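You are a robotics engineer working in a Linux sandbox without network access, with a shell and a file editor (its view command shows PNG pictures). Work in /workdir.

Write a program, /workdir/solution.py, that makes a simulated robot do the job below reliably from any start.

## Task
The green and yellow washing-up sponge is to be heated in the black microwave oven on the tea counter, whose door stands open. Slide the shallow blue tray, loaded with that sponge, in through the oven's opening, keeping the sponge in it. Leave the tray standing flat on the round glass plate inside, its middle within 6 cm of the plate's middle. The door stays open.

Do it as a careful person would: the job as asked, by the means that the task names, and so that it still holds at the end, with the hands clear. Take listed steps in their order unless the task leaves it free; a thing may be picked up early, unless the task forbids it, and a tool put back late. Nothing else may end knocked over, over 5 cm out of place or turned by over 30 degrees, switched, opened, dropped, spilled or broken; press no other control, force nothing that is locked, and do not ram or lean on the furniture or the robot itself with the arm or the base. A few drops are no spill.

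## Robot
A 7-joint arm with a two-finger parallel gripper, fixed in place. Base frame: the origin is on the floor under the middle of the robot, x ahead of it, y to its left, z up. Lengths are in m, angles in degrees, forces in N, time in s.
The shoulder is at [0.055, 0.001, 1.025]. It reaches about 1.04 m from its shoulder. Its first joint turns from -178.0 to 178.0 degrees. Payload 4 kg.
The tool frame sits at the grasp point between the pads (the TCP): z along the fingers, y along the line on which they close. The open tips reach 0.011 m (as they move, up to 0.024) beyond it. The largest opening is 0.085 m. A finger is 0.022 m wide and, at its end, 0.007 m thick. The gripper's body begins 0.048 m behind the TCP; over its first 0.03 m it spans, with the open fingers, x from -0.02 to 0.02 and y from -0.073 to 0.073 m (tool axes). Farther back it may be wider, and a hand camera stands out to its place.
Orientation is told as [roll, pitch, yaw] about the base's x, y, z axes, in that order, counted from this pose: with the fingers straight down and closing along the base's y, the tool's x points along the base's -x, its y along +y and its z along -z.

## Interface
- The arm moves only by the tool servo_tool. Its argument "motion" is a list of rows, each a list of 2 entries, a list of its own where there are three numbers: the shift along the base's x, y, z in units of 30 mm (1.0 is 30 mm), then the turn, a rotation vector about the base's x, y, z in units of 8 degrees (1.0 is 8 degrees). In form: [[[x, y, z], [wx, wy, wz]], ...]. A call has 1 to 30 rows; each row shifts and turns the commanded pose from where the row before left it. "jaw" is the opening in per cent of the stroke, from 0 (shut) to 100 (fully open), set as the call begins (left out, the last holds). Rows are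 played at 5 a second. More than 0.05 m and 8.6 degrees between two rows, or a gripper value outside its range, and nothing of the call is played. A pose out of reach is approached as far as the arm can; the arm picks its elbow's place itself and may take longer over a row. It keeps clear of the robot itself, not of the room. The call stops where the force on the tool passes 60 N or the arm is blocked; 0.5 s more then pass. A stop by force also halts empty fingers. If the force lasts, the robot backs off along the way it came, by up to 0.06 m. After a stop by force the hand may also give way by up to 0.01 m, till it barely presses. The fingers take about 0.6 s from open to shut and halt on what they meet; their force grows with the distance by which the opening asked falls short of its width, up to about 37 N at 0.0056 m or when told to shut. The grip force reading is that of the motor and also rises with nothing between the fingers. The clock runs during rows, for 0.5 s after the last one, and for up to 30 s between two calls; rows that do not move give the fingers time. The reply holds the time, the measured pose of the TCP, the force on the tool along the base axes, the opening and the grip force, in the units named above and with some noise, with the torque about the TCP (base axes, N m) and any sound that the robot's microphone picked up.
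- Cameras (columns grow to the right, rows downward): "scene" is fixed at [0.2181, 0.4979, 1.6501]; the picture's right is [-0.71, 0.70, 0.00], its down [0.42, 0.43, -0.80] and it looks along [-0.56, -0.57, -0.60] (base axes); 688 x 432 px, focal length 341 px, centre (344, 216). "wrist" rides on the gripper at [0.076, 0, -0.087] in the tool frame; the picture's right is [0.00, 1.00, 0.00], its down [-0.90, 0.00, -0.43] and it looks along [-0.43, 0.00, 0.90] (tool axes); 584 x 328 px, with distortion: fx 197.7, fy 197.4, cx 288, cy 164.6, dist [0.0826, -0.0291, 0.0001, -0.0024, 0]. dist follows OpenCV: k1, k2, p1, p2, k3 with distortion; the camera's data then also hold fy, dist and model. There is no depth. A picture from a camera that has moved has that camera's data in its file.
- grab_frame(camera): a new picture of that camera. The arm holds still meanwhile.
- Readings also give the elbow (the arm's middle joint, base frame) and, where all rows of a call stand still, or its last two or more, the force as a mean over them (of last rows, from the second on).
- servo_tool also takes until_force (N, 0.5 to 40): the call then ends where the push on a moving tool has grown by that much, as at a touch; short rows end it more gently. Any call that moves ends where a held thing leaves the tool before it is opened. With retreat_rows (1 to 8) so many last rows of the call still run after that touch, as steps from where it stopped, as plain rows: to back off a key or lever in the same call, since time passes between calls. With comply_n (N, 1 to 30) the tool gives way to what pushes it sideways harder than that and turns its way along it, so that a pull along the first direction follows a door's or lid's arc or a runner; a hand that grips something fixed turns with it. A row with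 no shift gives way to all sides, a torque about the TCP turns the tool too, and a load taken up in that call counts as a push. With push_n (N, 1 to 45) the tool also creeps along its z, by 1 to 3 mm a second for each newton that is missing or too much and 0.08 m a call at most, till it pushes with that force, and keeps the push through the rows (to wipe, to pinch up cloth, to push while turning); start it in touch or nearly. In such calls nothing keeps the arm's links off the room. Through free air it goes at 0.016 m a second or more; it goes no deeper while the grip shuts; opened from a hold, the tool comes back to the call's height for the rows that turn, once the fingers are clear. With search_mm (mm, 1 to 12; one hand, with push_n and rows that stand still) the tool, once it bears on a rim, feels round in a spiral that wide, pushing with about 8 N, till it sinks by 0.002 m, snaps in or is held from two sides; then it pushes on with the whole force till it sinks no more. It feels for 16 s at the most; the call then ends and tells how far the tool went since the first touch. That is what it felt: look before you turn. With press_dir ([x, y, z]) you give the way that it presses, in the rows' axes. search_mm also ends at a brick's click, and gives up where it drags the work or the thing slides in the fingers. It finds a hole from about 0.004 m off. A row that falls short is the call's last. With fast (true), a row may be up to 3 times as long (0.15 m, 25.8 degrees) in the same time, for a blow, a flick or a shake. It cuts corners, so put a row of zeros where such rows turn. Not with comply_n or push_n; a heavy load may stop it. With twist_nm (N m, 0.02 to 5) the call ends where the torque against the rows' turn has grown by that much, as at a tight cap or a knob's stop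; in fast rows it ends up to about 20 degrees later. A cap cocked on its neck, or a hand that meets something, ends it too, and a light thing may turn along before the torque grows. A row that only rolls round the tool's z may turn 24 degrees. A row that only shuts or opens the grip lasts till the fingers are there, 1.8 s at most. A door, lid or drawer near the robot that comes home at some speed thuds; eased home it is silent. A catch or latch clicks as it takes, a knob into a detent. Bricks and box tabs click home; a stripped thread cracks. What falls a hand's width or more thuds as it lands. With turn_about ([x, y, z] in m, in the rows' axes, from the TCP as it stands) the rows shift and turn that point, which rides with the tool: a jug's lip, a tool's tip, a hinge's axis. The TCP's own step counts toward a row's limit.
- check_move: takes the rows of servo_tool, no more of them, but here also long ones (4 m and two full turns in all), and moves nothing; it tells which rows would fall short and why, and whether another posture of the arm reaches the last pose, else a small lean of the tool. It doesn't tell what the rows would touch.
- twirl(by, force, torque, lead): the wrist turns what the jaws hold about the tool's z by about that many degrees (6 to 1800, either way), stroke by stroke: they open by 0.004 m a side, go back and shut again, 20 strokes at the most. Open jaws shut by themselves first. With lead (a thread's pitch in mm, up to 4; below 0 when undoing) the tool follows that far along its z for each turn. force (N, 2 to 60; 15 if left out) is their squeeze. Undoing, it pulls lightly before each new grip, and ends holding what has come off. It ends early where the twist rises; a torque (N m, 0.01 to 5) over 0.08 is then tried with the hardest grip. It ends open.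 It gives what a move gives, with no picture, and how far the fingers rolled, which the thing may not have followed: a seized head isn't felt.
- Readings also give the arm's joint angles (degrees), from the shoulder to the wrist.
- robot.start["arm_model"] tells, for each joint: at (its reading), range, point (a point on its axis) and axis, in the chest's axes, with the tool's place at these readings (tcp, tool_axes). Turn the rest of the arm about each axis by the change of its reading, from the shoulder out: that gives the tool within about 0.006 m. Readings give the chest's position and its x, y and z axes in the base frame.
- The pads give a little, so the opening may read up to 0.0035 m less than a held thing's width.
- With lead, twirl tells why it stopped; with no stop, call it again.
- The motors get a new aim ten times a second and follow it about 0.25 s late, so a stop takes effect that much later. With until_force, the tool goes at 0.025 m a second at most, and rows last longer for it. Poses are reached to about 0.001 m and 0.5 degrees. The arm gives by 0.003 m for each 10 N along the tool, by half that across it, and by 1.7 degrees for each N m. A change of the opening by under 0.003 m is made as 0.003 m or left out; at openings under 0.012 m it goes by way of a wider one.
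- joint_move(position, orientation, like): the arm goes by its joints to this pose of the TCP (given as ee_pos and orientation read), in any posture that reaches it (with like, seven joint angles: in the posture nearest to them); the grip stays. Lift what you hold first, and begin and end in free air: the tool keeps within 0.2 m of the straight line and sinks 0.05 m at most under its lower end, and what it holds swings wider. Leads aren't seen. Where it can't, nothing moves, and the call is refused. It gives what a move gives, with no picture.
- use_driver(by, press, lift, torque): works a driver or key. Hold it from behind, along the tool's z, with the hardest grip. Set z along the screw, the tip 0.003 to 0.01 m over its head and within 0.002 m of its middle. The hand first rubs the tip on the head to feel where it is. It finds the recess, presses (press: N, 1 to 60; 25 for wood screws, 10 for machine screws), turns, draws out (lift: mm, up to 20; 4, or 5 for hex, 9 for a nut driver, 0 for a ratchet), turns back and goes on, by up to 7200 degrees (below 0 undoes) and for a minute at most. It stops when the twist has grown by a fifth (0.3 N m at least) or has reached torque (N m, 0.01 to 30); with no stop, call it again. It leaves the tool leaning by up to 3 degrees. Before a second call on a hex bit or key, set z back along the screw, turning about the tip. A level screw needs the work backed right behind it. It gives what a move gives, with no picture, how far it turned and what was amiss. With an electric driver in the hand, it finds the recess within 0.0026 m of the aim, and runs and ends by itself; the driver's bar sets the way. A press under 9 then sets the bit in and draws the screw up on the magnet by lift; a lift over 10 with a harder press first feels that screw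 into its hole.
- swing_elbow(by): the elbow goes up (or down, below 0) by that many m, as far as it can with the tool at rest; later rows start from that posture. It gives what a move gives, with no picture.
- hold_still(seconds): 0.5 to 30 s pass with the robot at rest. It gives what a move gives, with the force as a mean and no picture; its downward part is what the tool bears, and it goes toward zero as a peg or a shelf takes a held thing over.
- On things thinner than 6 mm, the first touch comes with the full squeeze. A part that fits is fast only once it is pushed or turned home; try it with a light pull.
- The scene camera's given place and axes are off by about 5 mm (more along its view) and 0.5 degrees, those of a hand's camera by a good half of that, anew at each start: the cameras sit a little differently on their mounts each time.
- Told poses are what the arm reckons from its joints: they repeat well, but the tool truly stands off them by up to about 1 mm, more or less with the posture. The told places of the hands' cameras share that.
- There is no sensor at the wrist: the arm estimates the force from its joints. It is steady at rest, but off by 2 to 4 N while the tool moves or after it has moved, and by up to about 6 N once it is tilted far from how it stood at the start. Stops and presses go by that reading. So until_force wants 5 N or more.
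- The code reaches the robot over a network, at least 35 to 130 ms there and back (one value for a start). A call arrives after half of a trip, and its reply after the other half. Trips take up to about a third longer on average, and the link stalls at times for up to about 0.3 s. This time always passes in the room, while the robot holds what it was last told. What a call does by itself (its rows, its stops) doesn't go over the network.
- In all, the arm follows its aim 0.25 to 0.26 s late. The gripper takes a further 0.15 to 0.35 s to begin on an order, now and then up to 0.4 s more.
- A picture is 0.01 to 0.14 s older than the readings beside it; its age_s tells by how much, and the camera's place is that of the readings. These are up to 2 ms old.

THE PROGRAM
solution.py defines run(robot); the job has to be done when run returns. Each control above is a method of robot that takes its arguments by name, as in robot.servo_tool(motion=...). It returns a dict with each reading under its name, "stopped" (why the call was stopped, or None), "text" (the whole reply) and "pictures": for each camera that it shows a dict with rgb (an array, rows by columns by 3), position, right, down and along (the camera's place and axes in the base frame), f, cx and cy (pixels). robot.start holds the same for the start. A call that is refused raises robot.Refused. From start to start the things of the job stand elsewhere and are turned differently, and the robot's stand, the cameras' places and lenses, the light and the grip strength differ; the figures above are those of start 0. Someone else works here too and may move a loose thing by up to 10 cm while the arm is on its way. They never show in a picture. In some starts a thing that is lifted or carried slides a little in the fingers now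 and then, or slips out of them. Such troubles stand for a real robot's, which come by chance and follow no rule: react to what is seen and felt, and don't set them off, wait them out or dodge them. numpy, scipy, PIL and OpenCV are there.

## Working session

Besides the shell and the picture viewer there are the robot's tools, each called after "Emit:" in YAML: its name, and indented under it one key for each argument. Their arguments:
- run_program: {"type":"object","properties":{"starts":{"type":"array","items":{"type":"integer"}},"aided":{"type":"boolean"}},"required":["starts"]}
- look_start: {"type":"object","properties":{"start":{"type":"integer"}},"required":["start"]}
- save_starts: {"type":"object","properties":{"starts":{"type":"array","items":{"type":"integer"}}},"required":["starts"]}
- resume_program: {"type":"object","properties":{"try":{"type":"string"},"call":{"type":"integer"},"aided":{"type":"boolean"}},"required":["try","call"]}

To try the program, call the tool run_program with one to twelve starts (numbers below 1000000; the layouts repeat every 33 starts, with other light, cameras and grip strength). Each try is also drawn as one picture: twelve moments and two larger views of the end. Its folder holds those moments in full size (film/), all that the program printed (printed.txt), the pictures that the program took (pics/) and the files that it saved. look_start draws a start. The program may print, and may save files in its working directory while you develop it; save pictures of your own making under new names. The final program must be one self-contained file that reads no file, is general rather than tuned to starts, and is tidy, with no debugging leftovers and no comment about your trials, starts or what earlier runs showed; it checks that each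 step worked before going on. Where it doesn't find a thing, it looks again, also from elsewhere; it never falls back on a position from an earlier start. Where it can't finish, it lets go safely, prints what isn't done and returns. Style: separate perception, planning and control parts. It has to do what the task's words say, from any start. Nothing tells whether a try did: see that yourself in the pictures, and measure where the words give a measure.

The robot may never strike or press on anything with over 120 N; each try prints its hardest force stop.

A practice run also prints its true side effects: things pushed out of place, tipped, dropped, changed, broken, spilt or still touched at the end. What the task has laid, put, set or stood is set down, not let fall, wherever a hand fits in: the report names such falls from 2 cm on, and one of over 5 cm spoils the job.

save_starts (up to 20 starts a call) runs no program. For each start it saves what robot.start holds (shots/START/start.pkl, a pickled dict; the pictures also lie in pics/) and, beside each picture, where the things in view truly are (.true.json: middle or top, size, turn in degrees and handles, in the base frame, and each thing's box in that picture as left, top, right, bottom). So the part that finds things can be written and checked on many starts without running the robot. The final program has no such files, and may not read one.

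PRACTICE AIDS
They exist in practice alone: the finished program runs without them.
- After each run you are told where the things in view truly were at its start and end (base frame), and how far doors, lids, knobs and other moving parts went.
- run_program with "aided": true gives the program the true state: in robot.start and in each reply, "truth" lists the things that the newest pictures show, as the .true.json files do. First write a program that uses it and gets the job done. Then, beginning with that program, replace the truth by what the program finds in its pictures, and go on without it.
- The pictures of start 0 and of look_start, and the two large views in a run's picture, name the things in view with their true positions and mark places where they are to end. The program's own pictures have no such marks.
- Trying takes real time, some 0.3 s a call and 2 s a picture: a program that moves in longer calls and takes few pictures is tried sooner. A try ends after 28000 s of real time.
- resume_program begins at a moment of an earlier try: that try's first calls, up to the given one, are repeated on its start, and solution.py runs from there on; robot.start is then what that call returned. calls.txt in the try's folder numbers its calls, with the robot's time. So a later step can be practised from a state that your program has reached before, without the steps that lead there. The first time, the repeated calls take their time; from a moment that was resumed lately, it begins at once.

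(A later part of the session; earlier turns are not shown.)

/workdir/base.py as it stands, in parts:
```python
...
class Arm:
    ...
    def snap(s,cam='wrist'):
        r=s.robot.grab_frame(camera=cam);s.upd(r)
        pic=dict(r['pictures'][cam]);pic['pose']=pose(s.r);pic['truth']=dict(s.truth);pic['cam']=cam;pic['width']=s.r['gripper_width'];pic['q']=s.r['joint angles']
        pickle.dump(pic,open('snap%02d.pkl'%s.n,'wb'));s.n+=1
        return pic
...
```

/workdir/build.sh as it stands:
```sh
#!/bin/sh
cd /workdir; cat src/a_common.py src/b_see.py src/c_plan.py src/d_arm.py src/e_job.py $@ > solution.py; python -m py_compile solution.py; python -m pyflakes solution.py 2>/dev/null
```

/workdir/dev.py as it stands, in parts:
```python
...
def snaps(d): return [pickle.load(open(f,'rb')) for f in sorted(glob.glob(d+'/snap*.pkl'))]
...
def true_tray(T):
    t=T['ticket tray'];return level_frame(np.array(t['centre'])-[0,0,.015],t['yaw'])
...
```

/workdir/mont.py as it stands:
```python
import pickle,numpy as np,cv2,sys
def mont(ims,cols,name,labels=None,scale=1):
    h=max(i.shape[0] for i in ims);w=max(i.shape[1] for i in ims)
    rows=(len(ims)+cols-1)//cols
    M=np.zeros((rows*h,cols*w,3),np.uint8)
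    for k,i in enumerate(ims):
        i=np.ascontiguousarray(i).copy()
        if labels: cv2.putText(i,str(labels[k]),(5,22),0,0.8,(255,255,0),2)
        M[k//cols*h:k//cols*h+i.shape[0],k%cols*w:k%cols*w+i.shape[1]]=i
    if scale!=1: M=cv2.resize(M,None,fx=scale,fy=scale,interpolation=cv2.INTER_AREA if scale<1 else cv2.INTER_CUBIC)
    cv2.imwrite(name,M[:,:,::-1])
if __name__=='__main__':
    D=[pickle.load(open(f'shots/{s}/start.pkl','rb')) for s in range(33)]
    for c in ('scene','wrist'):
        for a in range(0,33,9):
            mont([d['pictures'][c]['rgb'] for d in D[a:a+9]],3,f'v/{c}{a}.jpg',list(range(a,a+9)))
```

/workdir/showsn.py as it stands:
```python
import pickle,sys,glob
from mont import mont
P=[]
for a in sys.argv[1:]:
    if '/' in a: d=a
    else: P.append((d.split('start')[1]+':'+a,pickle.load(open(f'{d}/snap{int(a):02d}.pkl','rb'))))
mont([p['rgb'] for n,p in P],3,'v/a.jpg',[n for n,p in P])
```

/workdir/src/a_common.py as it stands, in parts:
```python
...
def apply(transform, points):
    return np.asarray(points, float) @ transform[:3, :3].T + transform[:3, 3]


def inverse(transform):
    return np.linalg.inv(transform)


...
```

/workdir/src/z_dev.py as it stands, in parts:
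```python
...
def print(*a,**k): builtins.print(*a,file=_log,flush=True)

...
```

```bash
cd /workdir && sed -i 's/; python -m pyflakes.*//' build.sh && cat > lg.sh <<'EOF'
#!/bin/sh
# compact log: lg.sh RUNDIR
grep "^>>\|^!!\|stopped in\|out of reach\|one:\|snap" /workdir/runs/$1/log.txt | sed 's/np.float64//g;s/array//g;s/  */ /g;s/ q \[.*\] F / F /;s/; the commanded.*//;s/ #[0-9]* \(snap[0-9]*\).*/\1/' | awk '/^snap/{s=$1;next}{print s,$0;s=""}' | cut -c1-${2:-170}
EOF
chmod +x lg.sh; ./lg.sh 008_start1; echo; ./lg.sh 008_start2 | grep -v "room\|is_done\|set_down"
```

```text
snap02 >> adopt_oven 0.5s (np.True_, (([ 0.5073, -0.3626, 0.9002]), (-49.74), ([0.0022, 0.0001, 0.0011]), 'plate', ([ 0.4848, -0.6162, 0.9522])))
snap04 >> adopt_oven 0.6s (np.True_, (([ 0.5071, -0.362 , 0.8999]), (-49.67), ([0.0022, 0. , 0.0011]), 'plate', ([ 0.485 , -0.6156, 0.9519])))
snap07 >> clutter 0.9s (None, 320)
 >> find_tray 8.0s ('at [-0.1357 0.1216 0.0002] yaw 0.1 tilt 0.0 ERR [ 0.1 -0.1 -0.1] 0.4 true tilt 0', 307)
 >> is_done 0.0s (np.False_, 307)
 >> room 0.0s 0.0289
 >> reach_for_tray 16.3s Grip(quarter=0, side=1, dip=26.0, along=(-0.026000000000000002))
snap08 >> confirm_tray 0.6s at [-0.1353 0.1217 -0. ] yaw 0.0 tilt 0.0 ERR [-0.3 -0.2 0.1] 0.3 true tilt 0
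snap09 >> measure_hold 0.8s slide 0.4 [ 0.2 0.2 -0.2] at [-0.1354 0.1215 0.0354] yaw 0.0 tilt 0.6 ERR [-1.6 -0. -0.3] -0.6 true tilt 0
 >> pick_up 16.2s 
 >> room 0.0s 0.0197
 >> carry 28.7s 
snap10 >> measure_hold 0.8s slide 9.5 [ 3.6 6.4 -0.5] at [-0.0719 -0.1801 0.1364] yaw -0.0 tilt 7.3 ERR [ 2. 0. -0.9] 0.3 true tilt 6
 >> room 0.0s 0.023
snap11 >> measure_hold 0.9s slide 14.5 [ 6.1 9.4 -1. ] at [ 0.0234 -0.1814 0.0842] yaw -0.7 tilt 3.7 ERR [-3.2 1.3 0.7] -0.4 true tilt 3
 !! slide_in Setback the tray has slid too far in the fingers to pass the opening
 >> set_down 27.6s 
 >> let_go 61.2s 
snap15 >> clutter 1.0s (None, 383)
 >> find_tray 16.2s ('at [-0.1136 -0.2598 0. ] yaw 30.4 tilt 0.0 ERR [-0.4 -0.6 0.1] -0.3 true tilt 0', 159)
 >> is_done 0.0s (np.False_, 159)
 >> room 0.0s 0.0315
 >> reach_for_tray 18.3s Grip(quarter=0, side=1, dip=26.0, along=(-0.026000000000000002))
snap16 >> confirm_tray 0.6s at [-0.1127 -0.2598 -0.0003] yaw 30.6 tilt 0.0 ERR [-1.2 -0.1 0.3] -0.1 true tilt 0
snap17 >> measure_hold 0.8s slide 3.8 [ 0.1 0.7 -0.1] at [-0.1107 -0.2588 0.0343] yaw 30.5 tilt 0.6 ERR [-4.4 -0.3 0.8] -0.2 true tilt 0
 >> pick_up 20.4s 
 >> room 0.0s 0.0181
  #48 servo 11 t 116.0 [0.2746, -0.392, 1.0212] F [-2.7, -0.3, -0.2] w 0.0 32.1 ([0.246, -0.451, 0.915], -19.0, 0) stopped in row 5: the held thing left the tool
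 !! carry Setback the tray was stopped or lost on its way
 >> let_go 6.5s 
snap22 !! find_tray Unfinished the tray was not found
 Not done: the tray with the sponge does not stand on the oven's plate: the tray was not found.
 >> let_go 0.0s 

snap02 >> adopt_oven 0.5s (np.True_, (([ 0.5145, -0.3994, 0.8997]), (-48.04), ([ 0.0013, -0.0009, 0.0002]), 'plate', ([ 0.4996, -0.6535, 0.9517])))
snap04 >> adopt_oven 0.6s (np.True_, (([ 0.5143, -0.3995, 0.9001]), (-48.05), ([ 0.0012, -0.0009, 0.0001]), 'plate', ([ 0.4994, -0.6537, 0.9521])))
snap08 >> clutter 1.2s (None, 247)
 >> find_tray 12.2s ('at [-0.0944 0.1625 0.0002] yaw 0.1 tilt 0.0 ERR [ 0.2 -0.3 -0.3] 0.1 true tilt 0', 326)
 >> reach_for_tray 13.6s Grip(quarter=0, side=1, dip=26.0, along=(-0.026000000000000002))
snap09 >> confirm_tray 0.6s at [-0.0939 0.1621 -0. ] yaw 0.1 tilt 0.0 ERR [-0.3 0.2 -0.1] 0.0 true tilt 0
  #24 servo 6 t 50.0 [0.5979, -0.1624, 0.9678] F [-0.9, 1.2, -0.9] w 0.0 23.2 ([0.574, -0.22, 0.915], -48.0, 0) stopped in row 6: the held thing left the tool
snap10 >> confirm_tray 0.6s at [-0.0935 0.1644 0.0001] yaw 0.2 tilt 0.0 ERR [-0.1 -0. -0.2] 0.2 true tilt 0
snap11 >> measure_hold 1.0s slide 2.2 [ 0. 0.6 -0.1] at [-0.0922 0.1632 0.0343] yaw 0.2 tilt 1.0 ERR [-2.3 0.5 -0.5] 0.2 true tilt 1
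 >> pick_up 43.4s 
 >> carry 31.8s 
snap12 >> measure_hold 1.0s slide 7.1 [ 2.9 0. -0.1] at [-0.068 -0.18 0.1434] yaw -0.2 tilt 2.8 ERR [ 3.4 0.3 -1.5] -0.2 true tilt 1
snap13 >> measure_hold 0.8s slide 7.5 [ 2.6 0.4 -0.1] at [ 0.0235 -0.1817 0.0912] yaw 0.0 tilt 0.2 ERR [ 0.3 1.1 -0.3] -0.0 true tilt 2
 !! slide_in Setback the tray has slid too far in the fingers to pass the opening
  #38 servo 15 t 80.4 [0.2188, -0.4477, 0.9453] F [-1.0, -0.2, 0.2] w 0.0035 25.2 ([0.225, -0.512, 0.915], -18.0, 0) stopped in row 13: the force on the tool changed by a
  #39 servo 5 t 82.2 [0.2186, -0.4474, 0.9451] F [-1.5, 0.1, -0.1] w 0.0035 25.4 ([0.225, -0.512, 0.915], -18.0, 0) stopped in row 5: the force on the tool changed by as 
 >> let_go 61.1s 
snap17 >> clutter 1.1s (None, 186)
 >> find_tray 15.7s ('at [-0.1097 -0.2898 -0. ] yaw 29.6 tilt 0.0 ERR [ 0.6 -0.1 -0.1] -0.4 true tilt 0', 301)
 >> reach_for_tray 17.8s Grip(quarter=0, side=1, dip=26.0, along=(-0.026000000000000002))
snap18 >> confirm_tray 0.6s at [-0.1096 -0.2894 -0.0002] yaw 29.9 tilt 0.0 ERR [ 0.4 -0.4 0.1] -0.1 true tilt 0
  #55 servo 6 t 125.4 [0.2189, -0.4482, 0.9658] F [-1.6, 0.4, -2.6] w 0.0 23.3 ([0.23, -0.508, 0.915], -17.0, 0) stopped in row 6: the held thing left the tool
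snap19 >> confirm_tray 0.7s at [-0.1083 -0.2837 -0.0001] yaw 30.9 tilt 0.0 ERR [-1.1 0.3 0. ] -0.1 true tilt 0
snap20 >> measure_hold 0.9s slide 1.4 [ 1.3 -0.2 0.1] at [-0.1103 -0.2894 0.0324] yaw 30.1 tilt 1.5 ERR [ 0.1 -0.8 -1.5] 0.0 true tilt 1
 >> pick_up 42.9s 
 >> carry 9.7s 
snap21 >> measure_hold 1.0s slide 7.5 [ 2.6 0.3 -0.3] at [-0.0689 -0.1798 0.1434] yaw -0.6 tilt 2.6 ERR [ 2.8 0.1 -1.5] -0.7 true tilt 1
snap22 >> measure_hold 0.8s slide 7.2 [ 2.6 0.6 -0.1] at [ 0.0213 -0.1814 0.0908] yaw 0.1 tilt 0.4 ERR [ 0.4 0. -0.9] 0.0 true tilt 2
 !! slide_in Setback the tray has slid too far in the fingers to pass the opening
  #68 servo 15 t 151.1 [0.2536, -0.428, 0.9413] F [-1.5, -1.5, -1.8] w 0.0035 24.8 ([0.248, -0.492, 0.916], -28.0, 1) stopped in row 15: the force on the tool changed by 
 >> let_go 53.4s 
snap26 >> clutter 1.3s (None, 545)
 >> find_tray 15.1s ('at [-0.1089 -0.2603 0. ] yaw 19.8 tilt 0.0 ERR [-0.2 0.5 -0.1] -0.3 true tilt 0', 190)
 >> reach_for_tray 7.3s Grip(quarter=0, side=1, dip=26.0, along=(-0.026000000000000002))
snap27 >> confirm_tray 0.5s at [-0.1087 -0.2598 -0.0002] yaw 20.1 tilt 0.0 ERR [-0.6 0.2 0.1] 0.1 true tilt 0
snap28 >> measure_hold 1.0s slide 4.3 [2.4 0.2 0.1] at [-0.1103 -0.2605 0.0362] yaw 20.1 tilt 2.5 ERR [ 2.9 -0.6 -2.3] 0.0 true tilt 0
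  #87 servo 16 t 189.8 [0.2537, -0.4293, 0.9318] F [-0.7, -0.2, -0.8] w 0.0035 25.3 ([0.25, -0.494, 0.917], -28.0, 2) stopped in row 16: the force on the tool changed by 
  #88 servo 4 t 191.5 [0.2539, -0.4292, 0.9318] F [-0.4, 0.7, -2.1] w 0.0035 25.2 ([0.25, -0.494, 0.918], -28.0, 2) stopped in row 4: the force on the tool changed by as 
snap29 >> confirm_tray 0.6s at [-0.1039 -0.2648 -0.0002] yaw 20.8 tilt 0.0 ERR [-0.1 0.3 0.1] -0.2 true tilt 0
snap30 >> measure_hold 1.0s slide 5.1 [2.2 0.2 0.1] at [-0.1098 -0.2603 0.0374] yaw 20.1 tilt 2.3 ERR [ 2.4 -0.5 -1.5] 0.1 true tilt 0
  #96 servo 17 t 205.9 [0.2524, -0.4348, 0.9305] F [-0.7, 0.7, -1.0] w 0.0035 25.0 ([0.25, -0.5, 0.917], -27.0, 2) stopped in row 16: the force on the tool changed by as 
  #97 servo 4 t 207.7 [0.2527, -0.4351, 0.9304] F [-0.5, 0.8, 0.4] w 0.0035 24.7 ([0.25, -0.5, 0.917], -27.0, 2) stopped in row 4: the force on the tool changed by as muc
snap31 >> confirm_tray 0.6s at [-0.101 -0.2633 -0.0002] yaw 21.0 tilt 0.0 ERR [-1.1 -0.1 0.1] -0.1 true tilt 0
snap32 >> measure_hold 0.8s slide 6.3 [ 2.3 0.3 -0.1] at [-0.1141 -0.2617 0.0373] yaw 19.8 tilt 2.0 ERR [ 3.3 -0.4 -2.4] -0.3 true tilt 0
 >> pick_up 117.1s 
  #105 servo 9 t 219.8 [0.2902, -0.4239, 1.007] F [-0.8, -0.7, -2.2] w 0.0 23.4 ([0.259, -0.484, 0.915], -30.0, 0) stopped in row 4: the held thing left the tool
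 !! carry Setback the tray was stopped or lost on its way
 >> let_go 7.0s 
snap36 >> clutter 1.2s (None, 553)
 >> find_tray 16.5s ('at [-0.1083 -0.2456 0. ] yaw 17.9 tilt 0.0 ERR [ 0.2 -0.8 -0.1] -0.1 true tilt 0', 130)
 >> reach_for_tray 11.0s Grip(quarter=0, side=1, dip=26.0, along=(-0.026000000000000002))
snap37 >> confirm_tray 0.5s at [-0.1079 -0.2458 -0. ] yaw 18.2 tilt 0.0 ERR [-0.1 -0.5 -0.1] 0.1 true tilt 0
snap38 >> measure_hold 0.9s slide 3.5 [2.6 0.9 0.1] at [-0.1123 -0.2452 0.0315] yaw 18.1 tilt 2.9 ERR [ 2.6 -0.1 -1.5] 0.0 true tilt 1
 >> pick_up 23.9s 
 >> carry 14.3s 
snap39 >> measure_hold 1.0s slide 4.8 [2.9 0.4 0.2] at [-0.0694 -0.1804 0.1511] yaw 0.3 tilt 3.1 ERR [ 4. -0. -2.1] 0.3 true tilt 1
snap40 >> measure_hold 1.0s slide 2.3 [2.4 0.9 0.2] at [ 0.0224 -0.1813 0.0897] yaw -0.1 tilt 0.4 ERR [ 1.4 0.7 -0.8] -0.1 true tilt 2
 >> slide_in 54.2s 
snap41 >> measure_hold 0.9s slide 7.0 [ 0.5 -0.9 -0.1] at [ 0.1626 -0.1812 0.0587] yaw -0.4 tilt 2.7 ERR [-0.9 0.3 0.2] -0.5 true tilt 2
snap42 >> confirm_tray 0.8s at [ 0.1548 -0.1882 0.052 ] yaw 1.7 tilt 0.0 ERR [-0.2 0.4 -0.1] -0.4 true tilt 0
 Done: the tray stands 2.5 cm from the plate's middle.
```

```bash
cd /workdir && python showsn.py runs/008_start1 9 10 11 18 19 20 runs/008_start2 12 28 42; grep "^  #" runs/008_start1/log.txt | tail -12 | cut -c1-200
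```

```text
  #48 servo 11 t 116.0 [0.2746, -0.392, 1.0212] q [-96, 16, 2, 134, 89, -60, -34] F [-2.7, -0.3, -0.2] w 0.0 32.1 ([0.246, -0.451, 0.915], -19.0, 0) stopped in row 5: the held thing left the tool; the
  #49 servo 4 t 117.8 [0.2744, -0.3922, 1.0214] q [-96, 16, 2, 134, 89, -60, -34] F [-2.6, -0.3, 0.0] w 0.0168 0.0 ([0.246, -0.451, 0.915], -19.0, 0)  
  #50 servo 13 t 121.8 [0.2727, -0.3986, 1.2643] q [-97, 4, 6, 98, 110, -84, -80] F [-3.2, -0.3, -0.7] w 0.0168 0.0 ([0.246, -0.451, 0.915], -19.0, 0)  
  #51 snap18 wrist ([0.246, -0.451, 0.915], -19.0, 0)
  #52 joint 0 t 126.7 [0.2362, -0.3598, 1.264] q [-134, -18, -30, 95, 132, -76, -119] F [-1.4, 0.1, 0.1] w 0.0168 0.1 ([0.246, -0.451, 0.915], -19.0, 0)  
  #53 snap19 wrist ([0.246, -0.451, 0.915], -19.0, 0)
  #54 joint 0 t 136.1 [0.4503, -0.1877, 1.3022] q [15, 11, 68, 56, 152, -104, -141] F [-0.1, 0.2, -0.8] w 0.0168 0.0 ([0.246, -0.451, 0.915], -19.0, 0)  
  #55 snap20 wrist ([0.246, -0.451, 0.915], -19.0, 0)
  #56 joint 0 t 140.2 [0.5732, -0.233, 1.2886] q [-16, 26, 39, 36, 143, -102, -143] F [-0.8, 0.4, -0.1] w 0.0168 0.0 ([0.246, -0.451, 0.915], -19.0, 0)  
  #57 snap21 wrist ([0.246, -0.451, 0.915], -19.0, 0)
  #58 joint 0 t 144.6 [0.5716, -0.0535, 1.3077] q [22, 15, 55, 52, 150, -94, -151] F [-1.0, 0.8, -0.6] w 0.0168 0.1 ([0.246, -0.451, 0.915], -19.0, 0)  
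  #59 snap22 wrist ([0.246, -0.451, 0.915], -19.0, 0)
```

View /workdir/v/a.jpg

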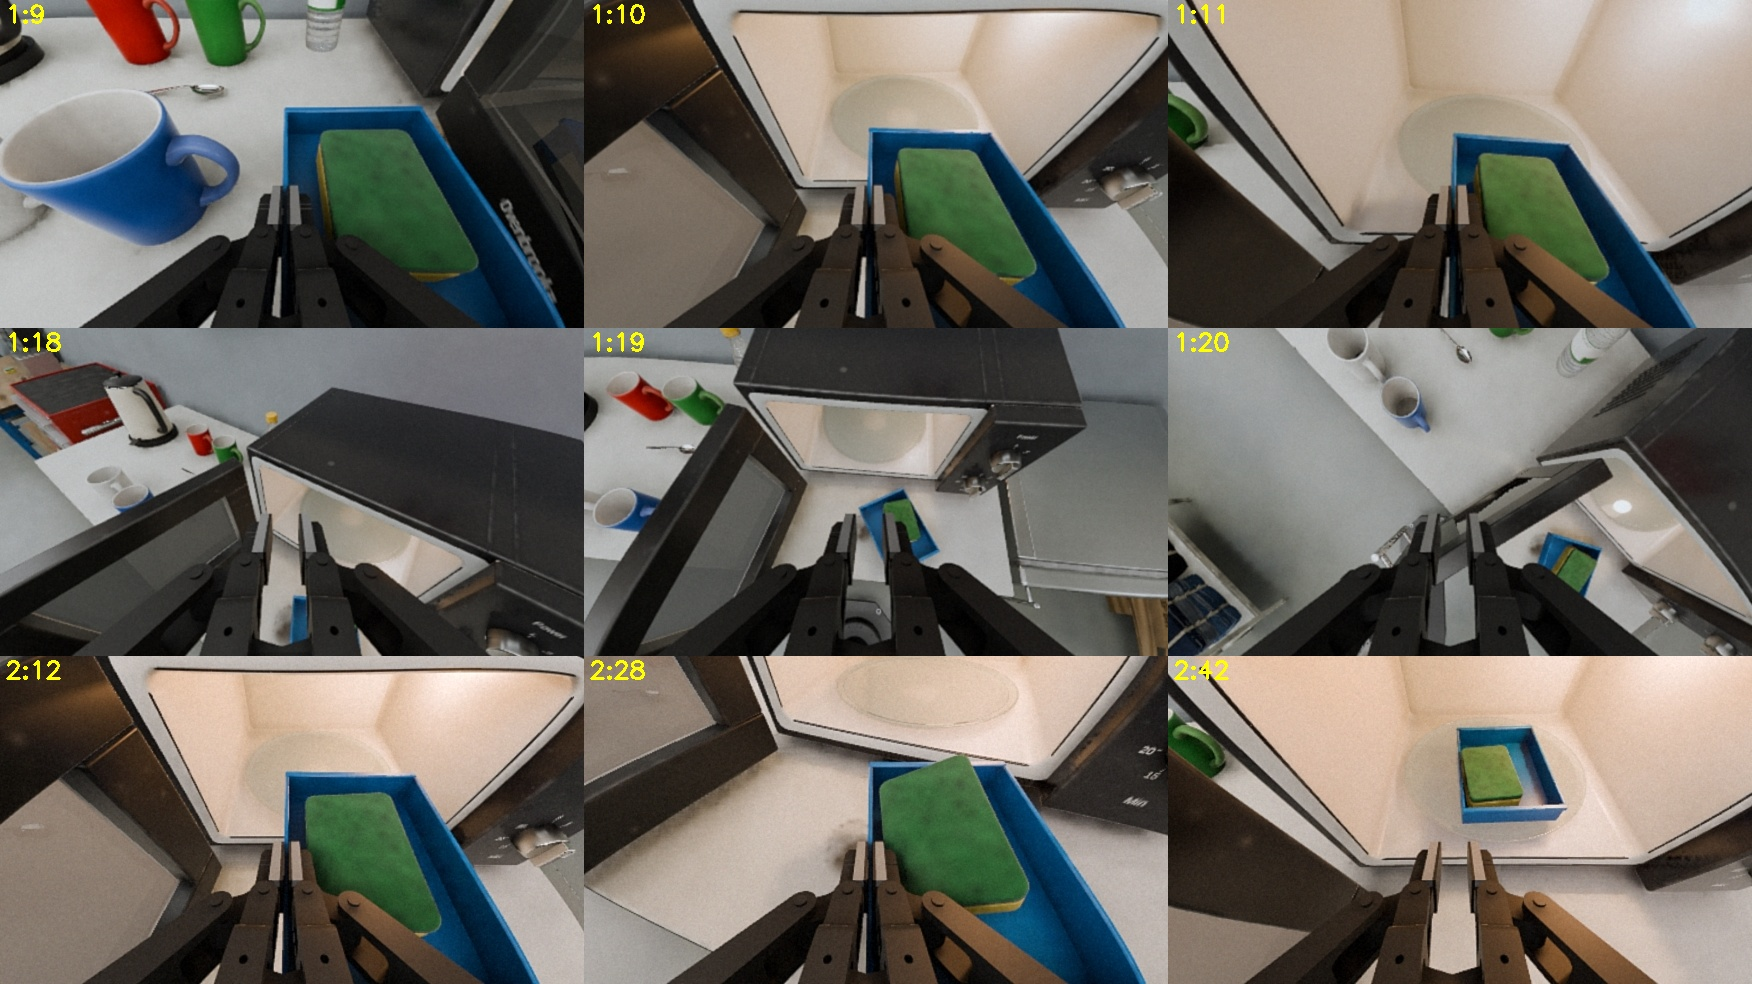

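```bash
cd /workdir && cat > sp.py <<'EOF'
from dev import *
for d in sys.argv[1:]:
    last=None;print(d,end=' ')
    for i,p in enumerate(snaps('runs/'+d)):
        T=p['truth']
        if 'counter sponge' in T and 'ticket tray' in T:
            e=apply(inverse(true_tray(T)),T['counter sponge']['centre'])*1000
            if np.abs(e).max()<70 and (last is None or np.abs(e-last).max()>3): print('%d:'%i,e.round().astype(int),end=' ');last=e
    print()
EOF
python sp.py 008_start{1,2,8,24}; grep "^  #" runs/008_start2/log.txt | sed -n '60,72p;82,90p' | cut -c1-175; ./lg.sh 008_start8 | grep "measure\|!!\|stopp";./lg.sh 008_start24 | grep "measure\|!!\|stopp"
```

```text
008_start1 4: [ 0  0 20] 10: [ 0  4 20] 12: [ 1  8 20] 17: [ 0 15 27] 18: [ 12 -16  20] 
008_start2 0: [ 0  0 20] 10: [-1  6 20] 11: [-1 13 28] 12: [-1 11 22] 13: [-2 11 19] 14: [ 0  6 20] 19: [ 6  4 20] 20: [ 5 11 28] 21: [ 5  8 24] 23: [ 6  6 20] 28: [ 6 14 30] 29: [ 7  5 20] 30: [ 6 14 30] 31: [ 8  4 20] 33: [ 9 14 20] 38: [ 9 21 27] 40: [ 8 21 24] 42: [-20  21  20] 
008_start8 0: [ 0  0 20] 
008_start24 0: [ 0  0 20] 14: [-1 22 19] 
  #60 servo 4 t 133.1 [0.2238, -0.4456, 0.932] q [-103, 38, 3, 120, 99, -68, -25] F [-1.2, -0.4, -2.4] w 0.0035 24.9 ([0.231, -0.509, 0.915], -17.0, 0)  
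  #61 servo 6 t 134.8 [0.2191, -0.4485, 0.9659] q [-104, 33, 4, 119, 101, -69, -31] F [-1.1, -0.3, -1.2] w 0.0035 24.8 ([0.225, -0.512, 0.946], -18.0, 1)  
  #62 snap20 wrist ([0.225, -0.512, 0.946], -18.0, 1)
  #63 servo 10 t 137.7 [0.3629, -0.4138, 1.0842] q [-69, 3, -8, 133, 29, -22, -22] F [-1.4, -2.2, -1.3] w 0.0035 25.4 ([0.336, -0.471, 1.057], -48.0, 1)  
  #64 snap21 wrist ([0.336, -0.471, 1.057], -48.0, 1)
  #65 servo 13 t 141.0 [0.4216, -0.4789, 1.0295] q [-58, 20, -1, 125, 13, -29, -5] F [-0.3, -0.1, -1.1] w 0.0035 24.7 ([0.395, -0.537, 1.005], -48.0, 2)  
  #66 snap22 wrist ([0.394, -0.537, 1.005], -48.0, 2)
  #67 servo 22 t 147.3 [0.2541, -0.4263, 0.9738] q [-101, 26, -1, 133, 82, -59, -19] F [-0.6, -0.5, -2.1] w 0.0035 24.8 ([0.249, -0.491, 0.949], -28.0, 2)  
  #68 servo 15 t 151.1 [0.2536, -0.428, 0.9413] q [-102, 32, -2, 135, 77, -60, -11] F [-1.5, -1.5, -1.8] w 0.0035 24.8 ([0.248, -0.492, 0.916], -28.0, 1) stopped in row 15: th
  #69 servo 4 t 152.5 [0.2537, -0.428, 0.9412] q [-102, 33, -2, 135, 77, -60, -10] F [-1.9, -0.7, 6.2] w 0.0035 25.1 ([0.248, -0.492, 0.916], -28.0, 1)  
  #70 servo 4 t 155.1 [0.2536, -0.4278, 0.9414] q [-102, 33, -2, 135, 77, -60, -10] F [-0.9, -1.0, -2.2] w 0.0168 0.0 ([0.248, -0.492, 0.915], -28.0, 0)  
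  #71 servo 8 t 157.3 [0.2521, -0.4286, 0.9623] q [-102, 28, -2, 132, 84, -58, -22] F [-0.1, 0.1, -1.8] w 0.0168 0.1 ([0.248, -0.492, 0.915], -28.0, 0)  
  #72 servo 15 t 160.8 [0.2518, -0.4276, 1.2639] q [-98, -1, 2, 99, 116, -71, -91] F [0.7, -0.6, -1.9] w 0.0168 0.1 ([0.248, -0.492, 0.915], -28.0, 0)  
  #82 snap27 wrist ([0.248, -0.492, 0.915], -28.0, 0)
  #83 servo 10 t 182.3 [0.2527, -0.4285, 0.9327] q [-98, 34, 3, 134, 79, -62, -14] F [-0.8, 0.7, 0.8] w 0.0168 0.0 ([0.248, -0.492, 0.915], -28.0, 0)  
  #84 servo 4 t 184.1 [0.2525, -0.4294, 0.9318] q [-98, 34, 3, 134, 79, -62, -14] F [-1.4, -0.4, -0.9] w 0.0035 24.8 ([0.249, -0.494, 0.915], -28.0, 0)  
  #85 servo 6 t 185.9 [0.2524, -0.4296, 0.9664] q [-98, 28, 3, 132, 83, -61, -23] F [0.3, -0.6, -2.8] w 0.0035 24.6 ([0.249, -0.494, 0.949], -28.0, 0)  
  #86 snap28 wrist ([0.249, -0.494, 0.949], -28.0, 0)
  #87 servo 16 t 189.8 [0.2537, -0.4293, 0.9318] q [-98, 34, 3, 134, 77, -63, -10] F [-0.7, -0.2, -0.8] w 0.0035 25.3 ([0.25, -0.494, 0.917], -28.0, 2) stopped in row 16: the 
  #88 servo 4 t 191.5 [0.2539, -0.4292, 0.9318] q [-98, 34, 3, 135, 76, -63, -9] F [-0.4, 0.7, -2.1] w 0.0035 25.2 ([0.25, -0.494, 0.918], -28.0, 2) stopped in row 4: the forc
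  #89 servo 4 t 193.2 [0.2536, -0.429, 0.932] q [-97, 34, 3, 135, 77, -62, -10] F [-2.5, -0.2, 0.5] w 0.0173 0.1 ([0.248, -0.5, 0.915], -27.0, 0)  
  #90 servo 9 t 195.6 [0.2534, -0.4291, 0.9662] q [-98, 28, 3, 132, 83, -61, -23] F [-2.2, -1.6, -1.8] w 0.0168 0.0 ([0.248, -0.499, 0.915], -27.0, 0)  
snap09 >> measure_hold 0.8s slide 0.6 [-0. 0.3 -0.1] at [-0.0954 0.1089 0.0354] yaw 0.1 tilt 0.4 ERR [ 0.5 -0.4 0.2] 0.2 true tilt 0
snap10 >> measure_hold 0.8s slide 3.7 [-0. 1.3 -0.1] at [-0.0897 -0.2603 0.031 ] yaw 9.9 tilt 1.3 ERR [-1.3 -0.7 0.5] -0.0 true tilt 1
snap13 >> measure_hold 0.7s slide 5.8 [0.6 1.2 1.2] at [-0.0873 -0.2585 0.0321] yaw 10.9 tilt 1.2 ERR [-4.9 -1.7 1.4] 0.9 true tilt 0
snap15 >> measure_hold 0.7s slide 3.9 [0.4 0.9 0.9] at [-0.0881 -0.258 0.0347] yaw 10.7 tilt 0.9 ERR [-4. -1.5 1.8] 0.7 true tilt 0
snap16 >> measure_hold 1.0s slide 2.5 [0.1 1. 0.4] at [-0.0639 -0.1798 0.1516] yaw 0.5 tilt 1.2 ERR [-3.4 -1.4 0.9] 0.5 true tilt 1
snap17 >> measure_hold 0.7s slide 1.7 [-0.1 0.9 0.3] at [ 0.0196 -0.1807 0.0919] yaw -0.1 tilt 0.1 ERR [-2.3 -0.8 0.7] -0.1 true tilt 1
snap18 >> measure_hold 0.7s slide 1.8 [-0.5 0.7 0.2] at [ 0.1578 -0.1812 0.0644] yaw -0.2 tilt 0.5 ERR [-1.1 -0.8 0.2] -0.1 true tilt 1
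  #54 servo 7 t 112.7 [-0.041, -0.7283, 0.9823] F [0.1, 0.9, 1.7] w 0.0036 26.9 ([0.015, -0.757, 0.967], -94.0, 0) stopped in row 7: the force on the tool changed by as m
snap09 >> measure_hold 0.8s slide 1.1 [ 0.1 0.4 -0.2] at [-0.0951 0.1623 0.035 ] yaw 0.2 tilt 0.7 ERR [ 0.6 2.5 -2.1] -0.5 true tilt 1
snap10 >> measure_hold 0.9s slide 2.6 [ 2.8 0.9 -0.2] at [-0.11 -0.2896 0.0341] yaw 40.1 tilt 2.8 ERR [-0.2 3.6 -2.4] -0.6 true tilt 3
  #27 servo 15 t 58.2 [0.2844, 0.2986, 0.9386] F [-1.9, -1.4, -0.1] w 0.0037 32.0 ([0.316, 0.374, 0.915], 84.0, 0) stopped in row 15: the force on the tool changed by as 
snap13 >> measure_hold 0.7s slide 0.7 [-0.7 0. -0. ] at [-0.1097 -0.287 0.0335] yaw 40.5 tilt 0.9 ERR [-0.9 0.1 -0.6] -0.2 true tilt 0
snap14 >> measure_hold 1.0s slide 9.1 [-0.9 3.3 -0.1] at [-0.0654 -0.18 0.1406] yaw -0.2 tilt 3.4 ERR [-0.7 -0.9 0.2] 0.0 true tilt 3
snap15 >> measure_hold 0.7s slide 8.6 [-1.2 3.1 -0.2] at [ 0.0204 -0.181 0.0926] yaw -0.1 tilt 0.2 ERR [-0.7 -1.5 0.3] 0.1 true tilt 0
snap16 >> measure_hold 0.8s slide 9.8 [-1.8 5.1 -0. ] at [ 0.1589 -0.1828 0.0611] yaw 0.1 tilt 2.1 ERR [-1.2 -0.8 -0.2] -0.6 true tilt 2
```

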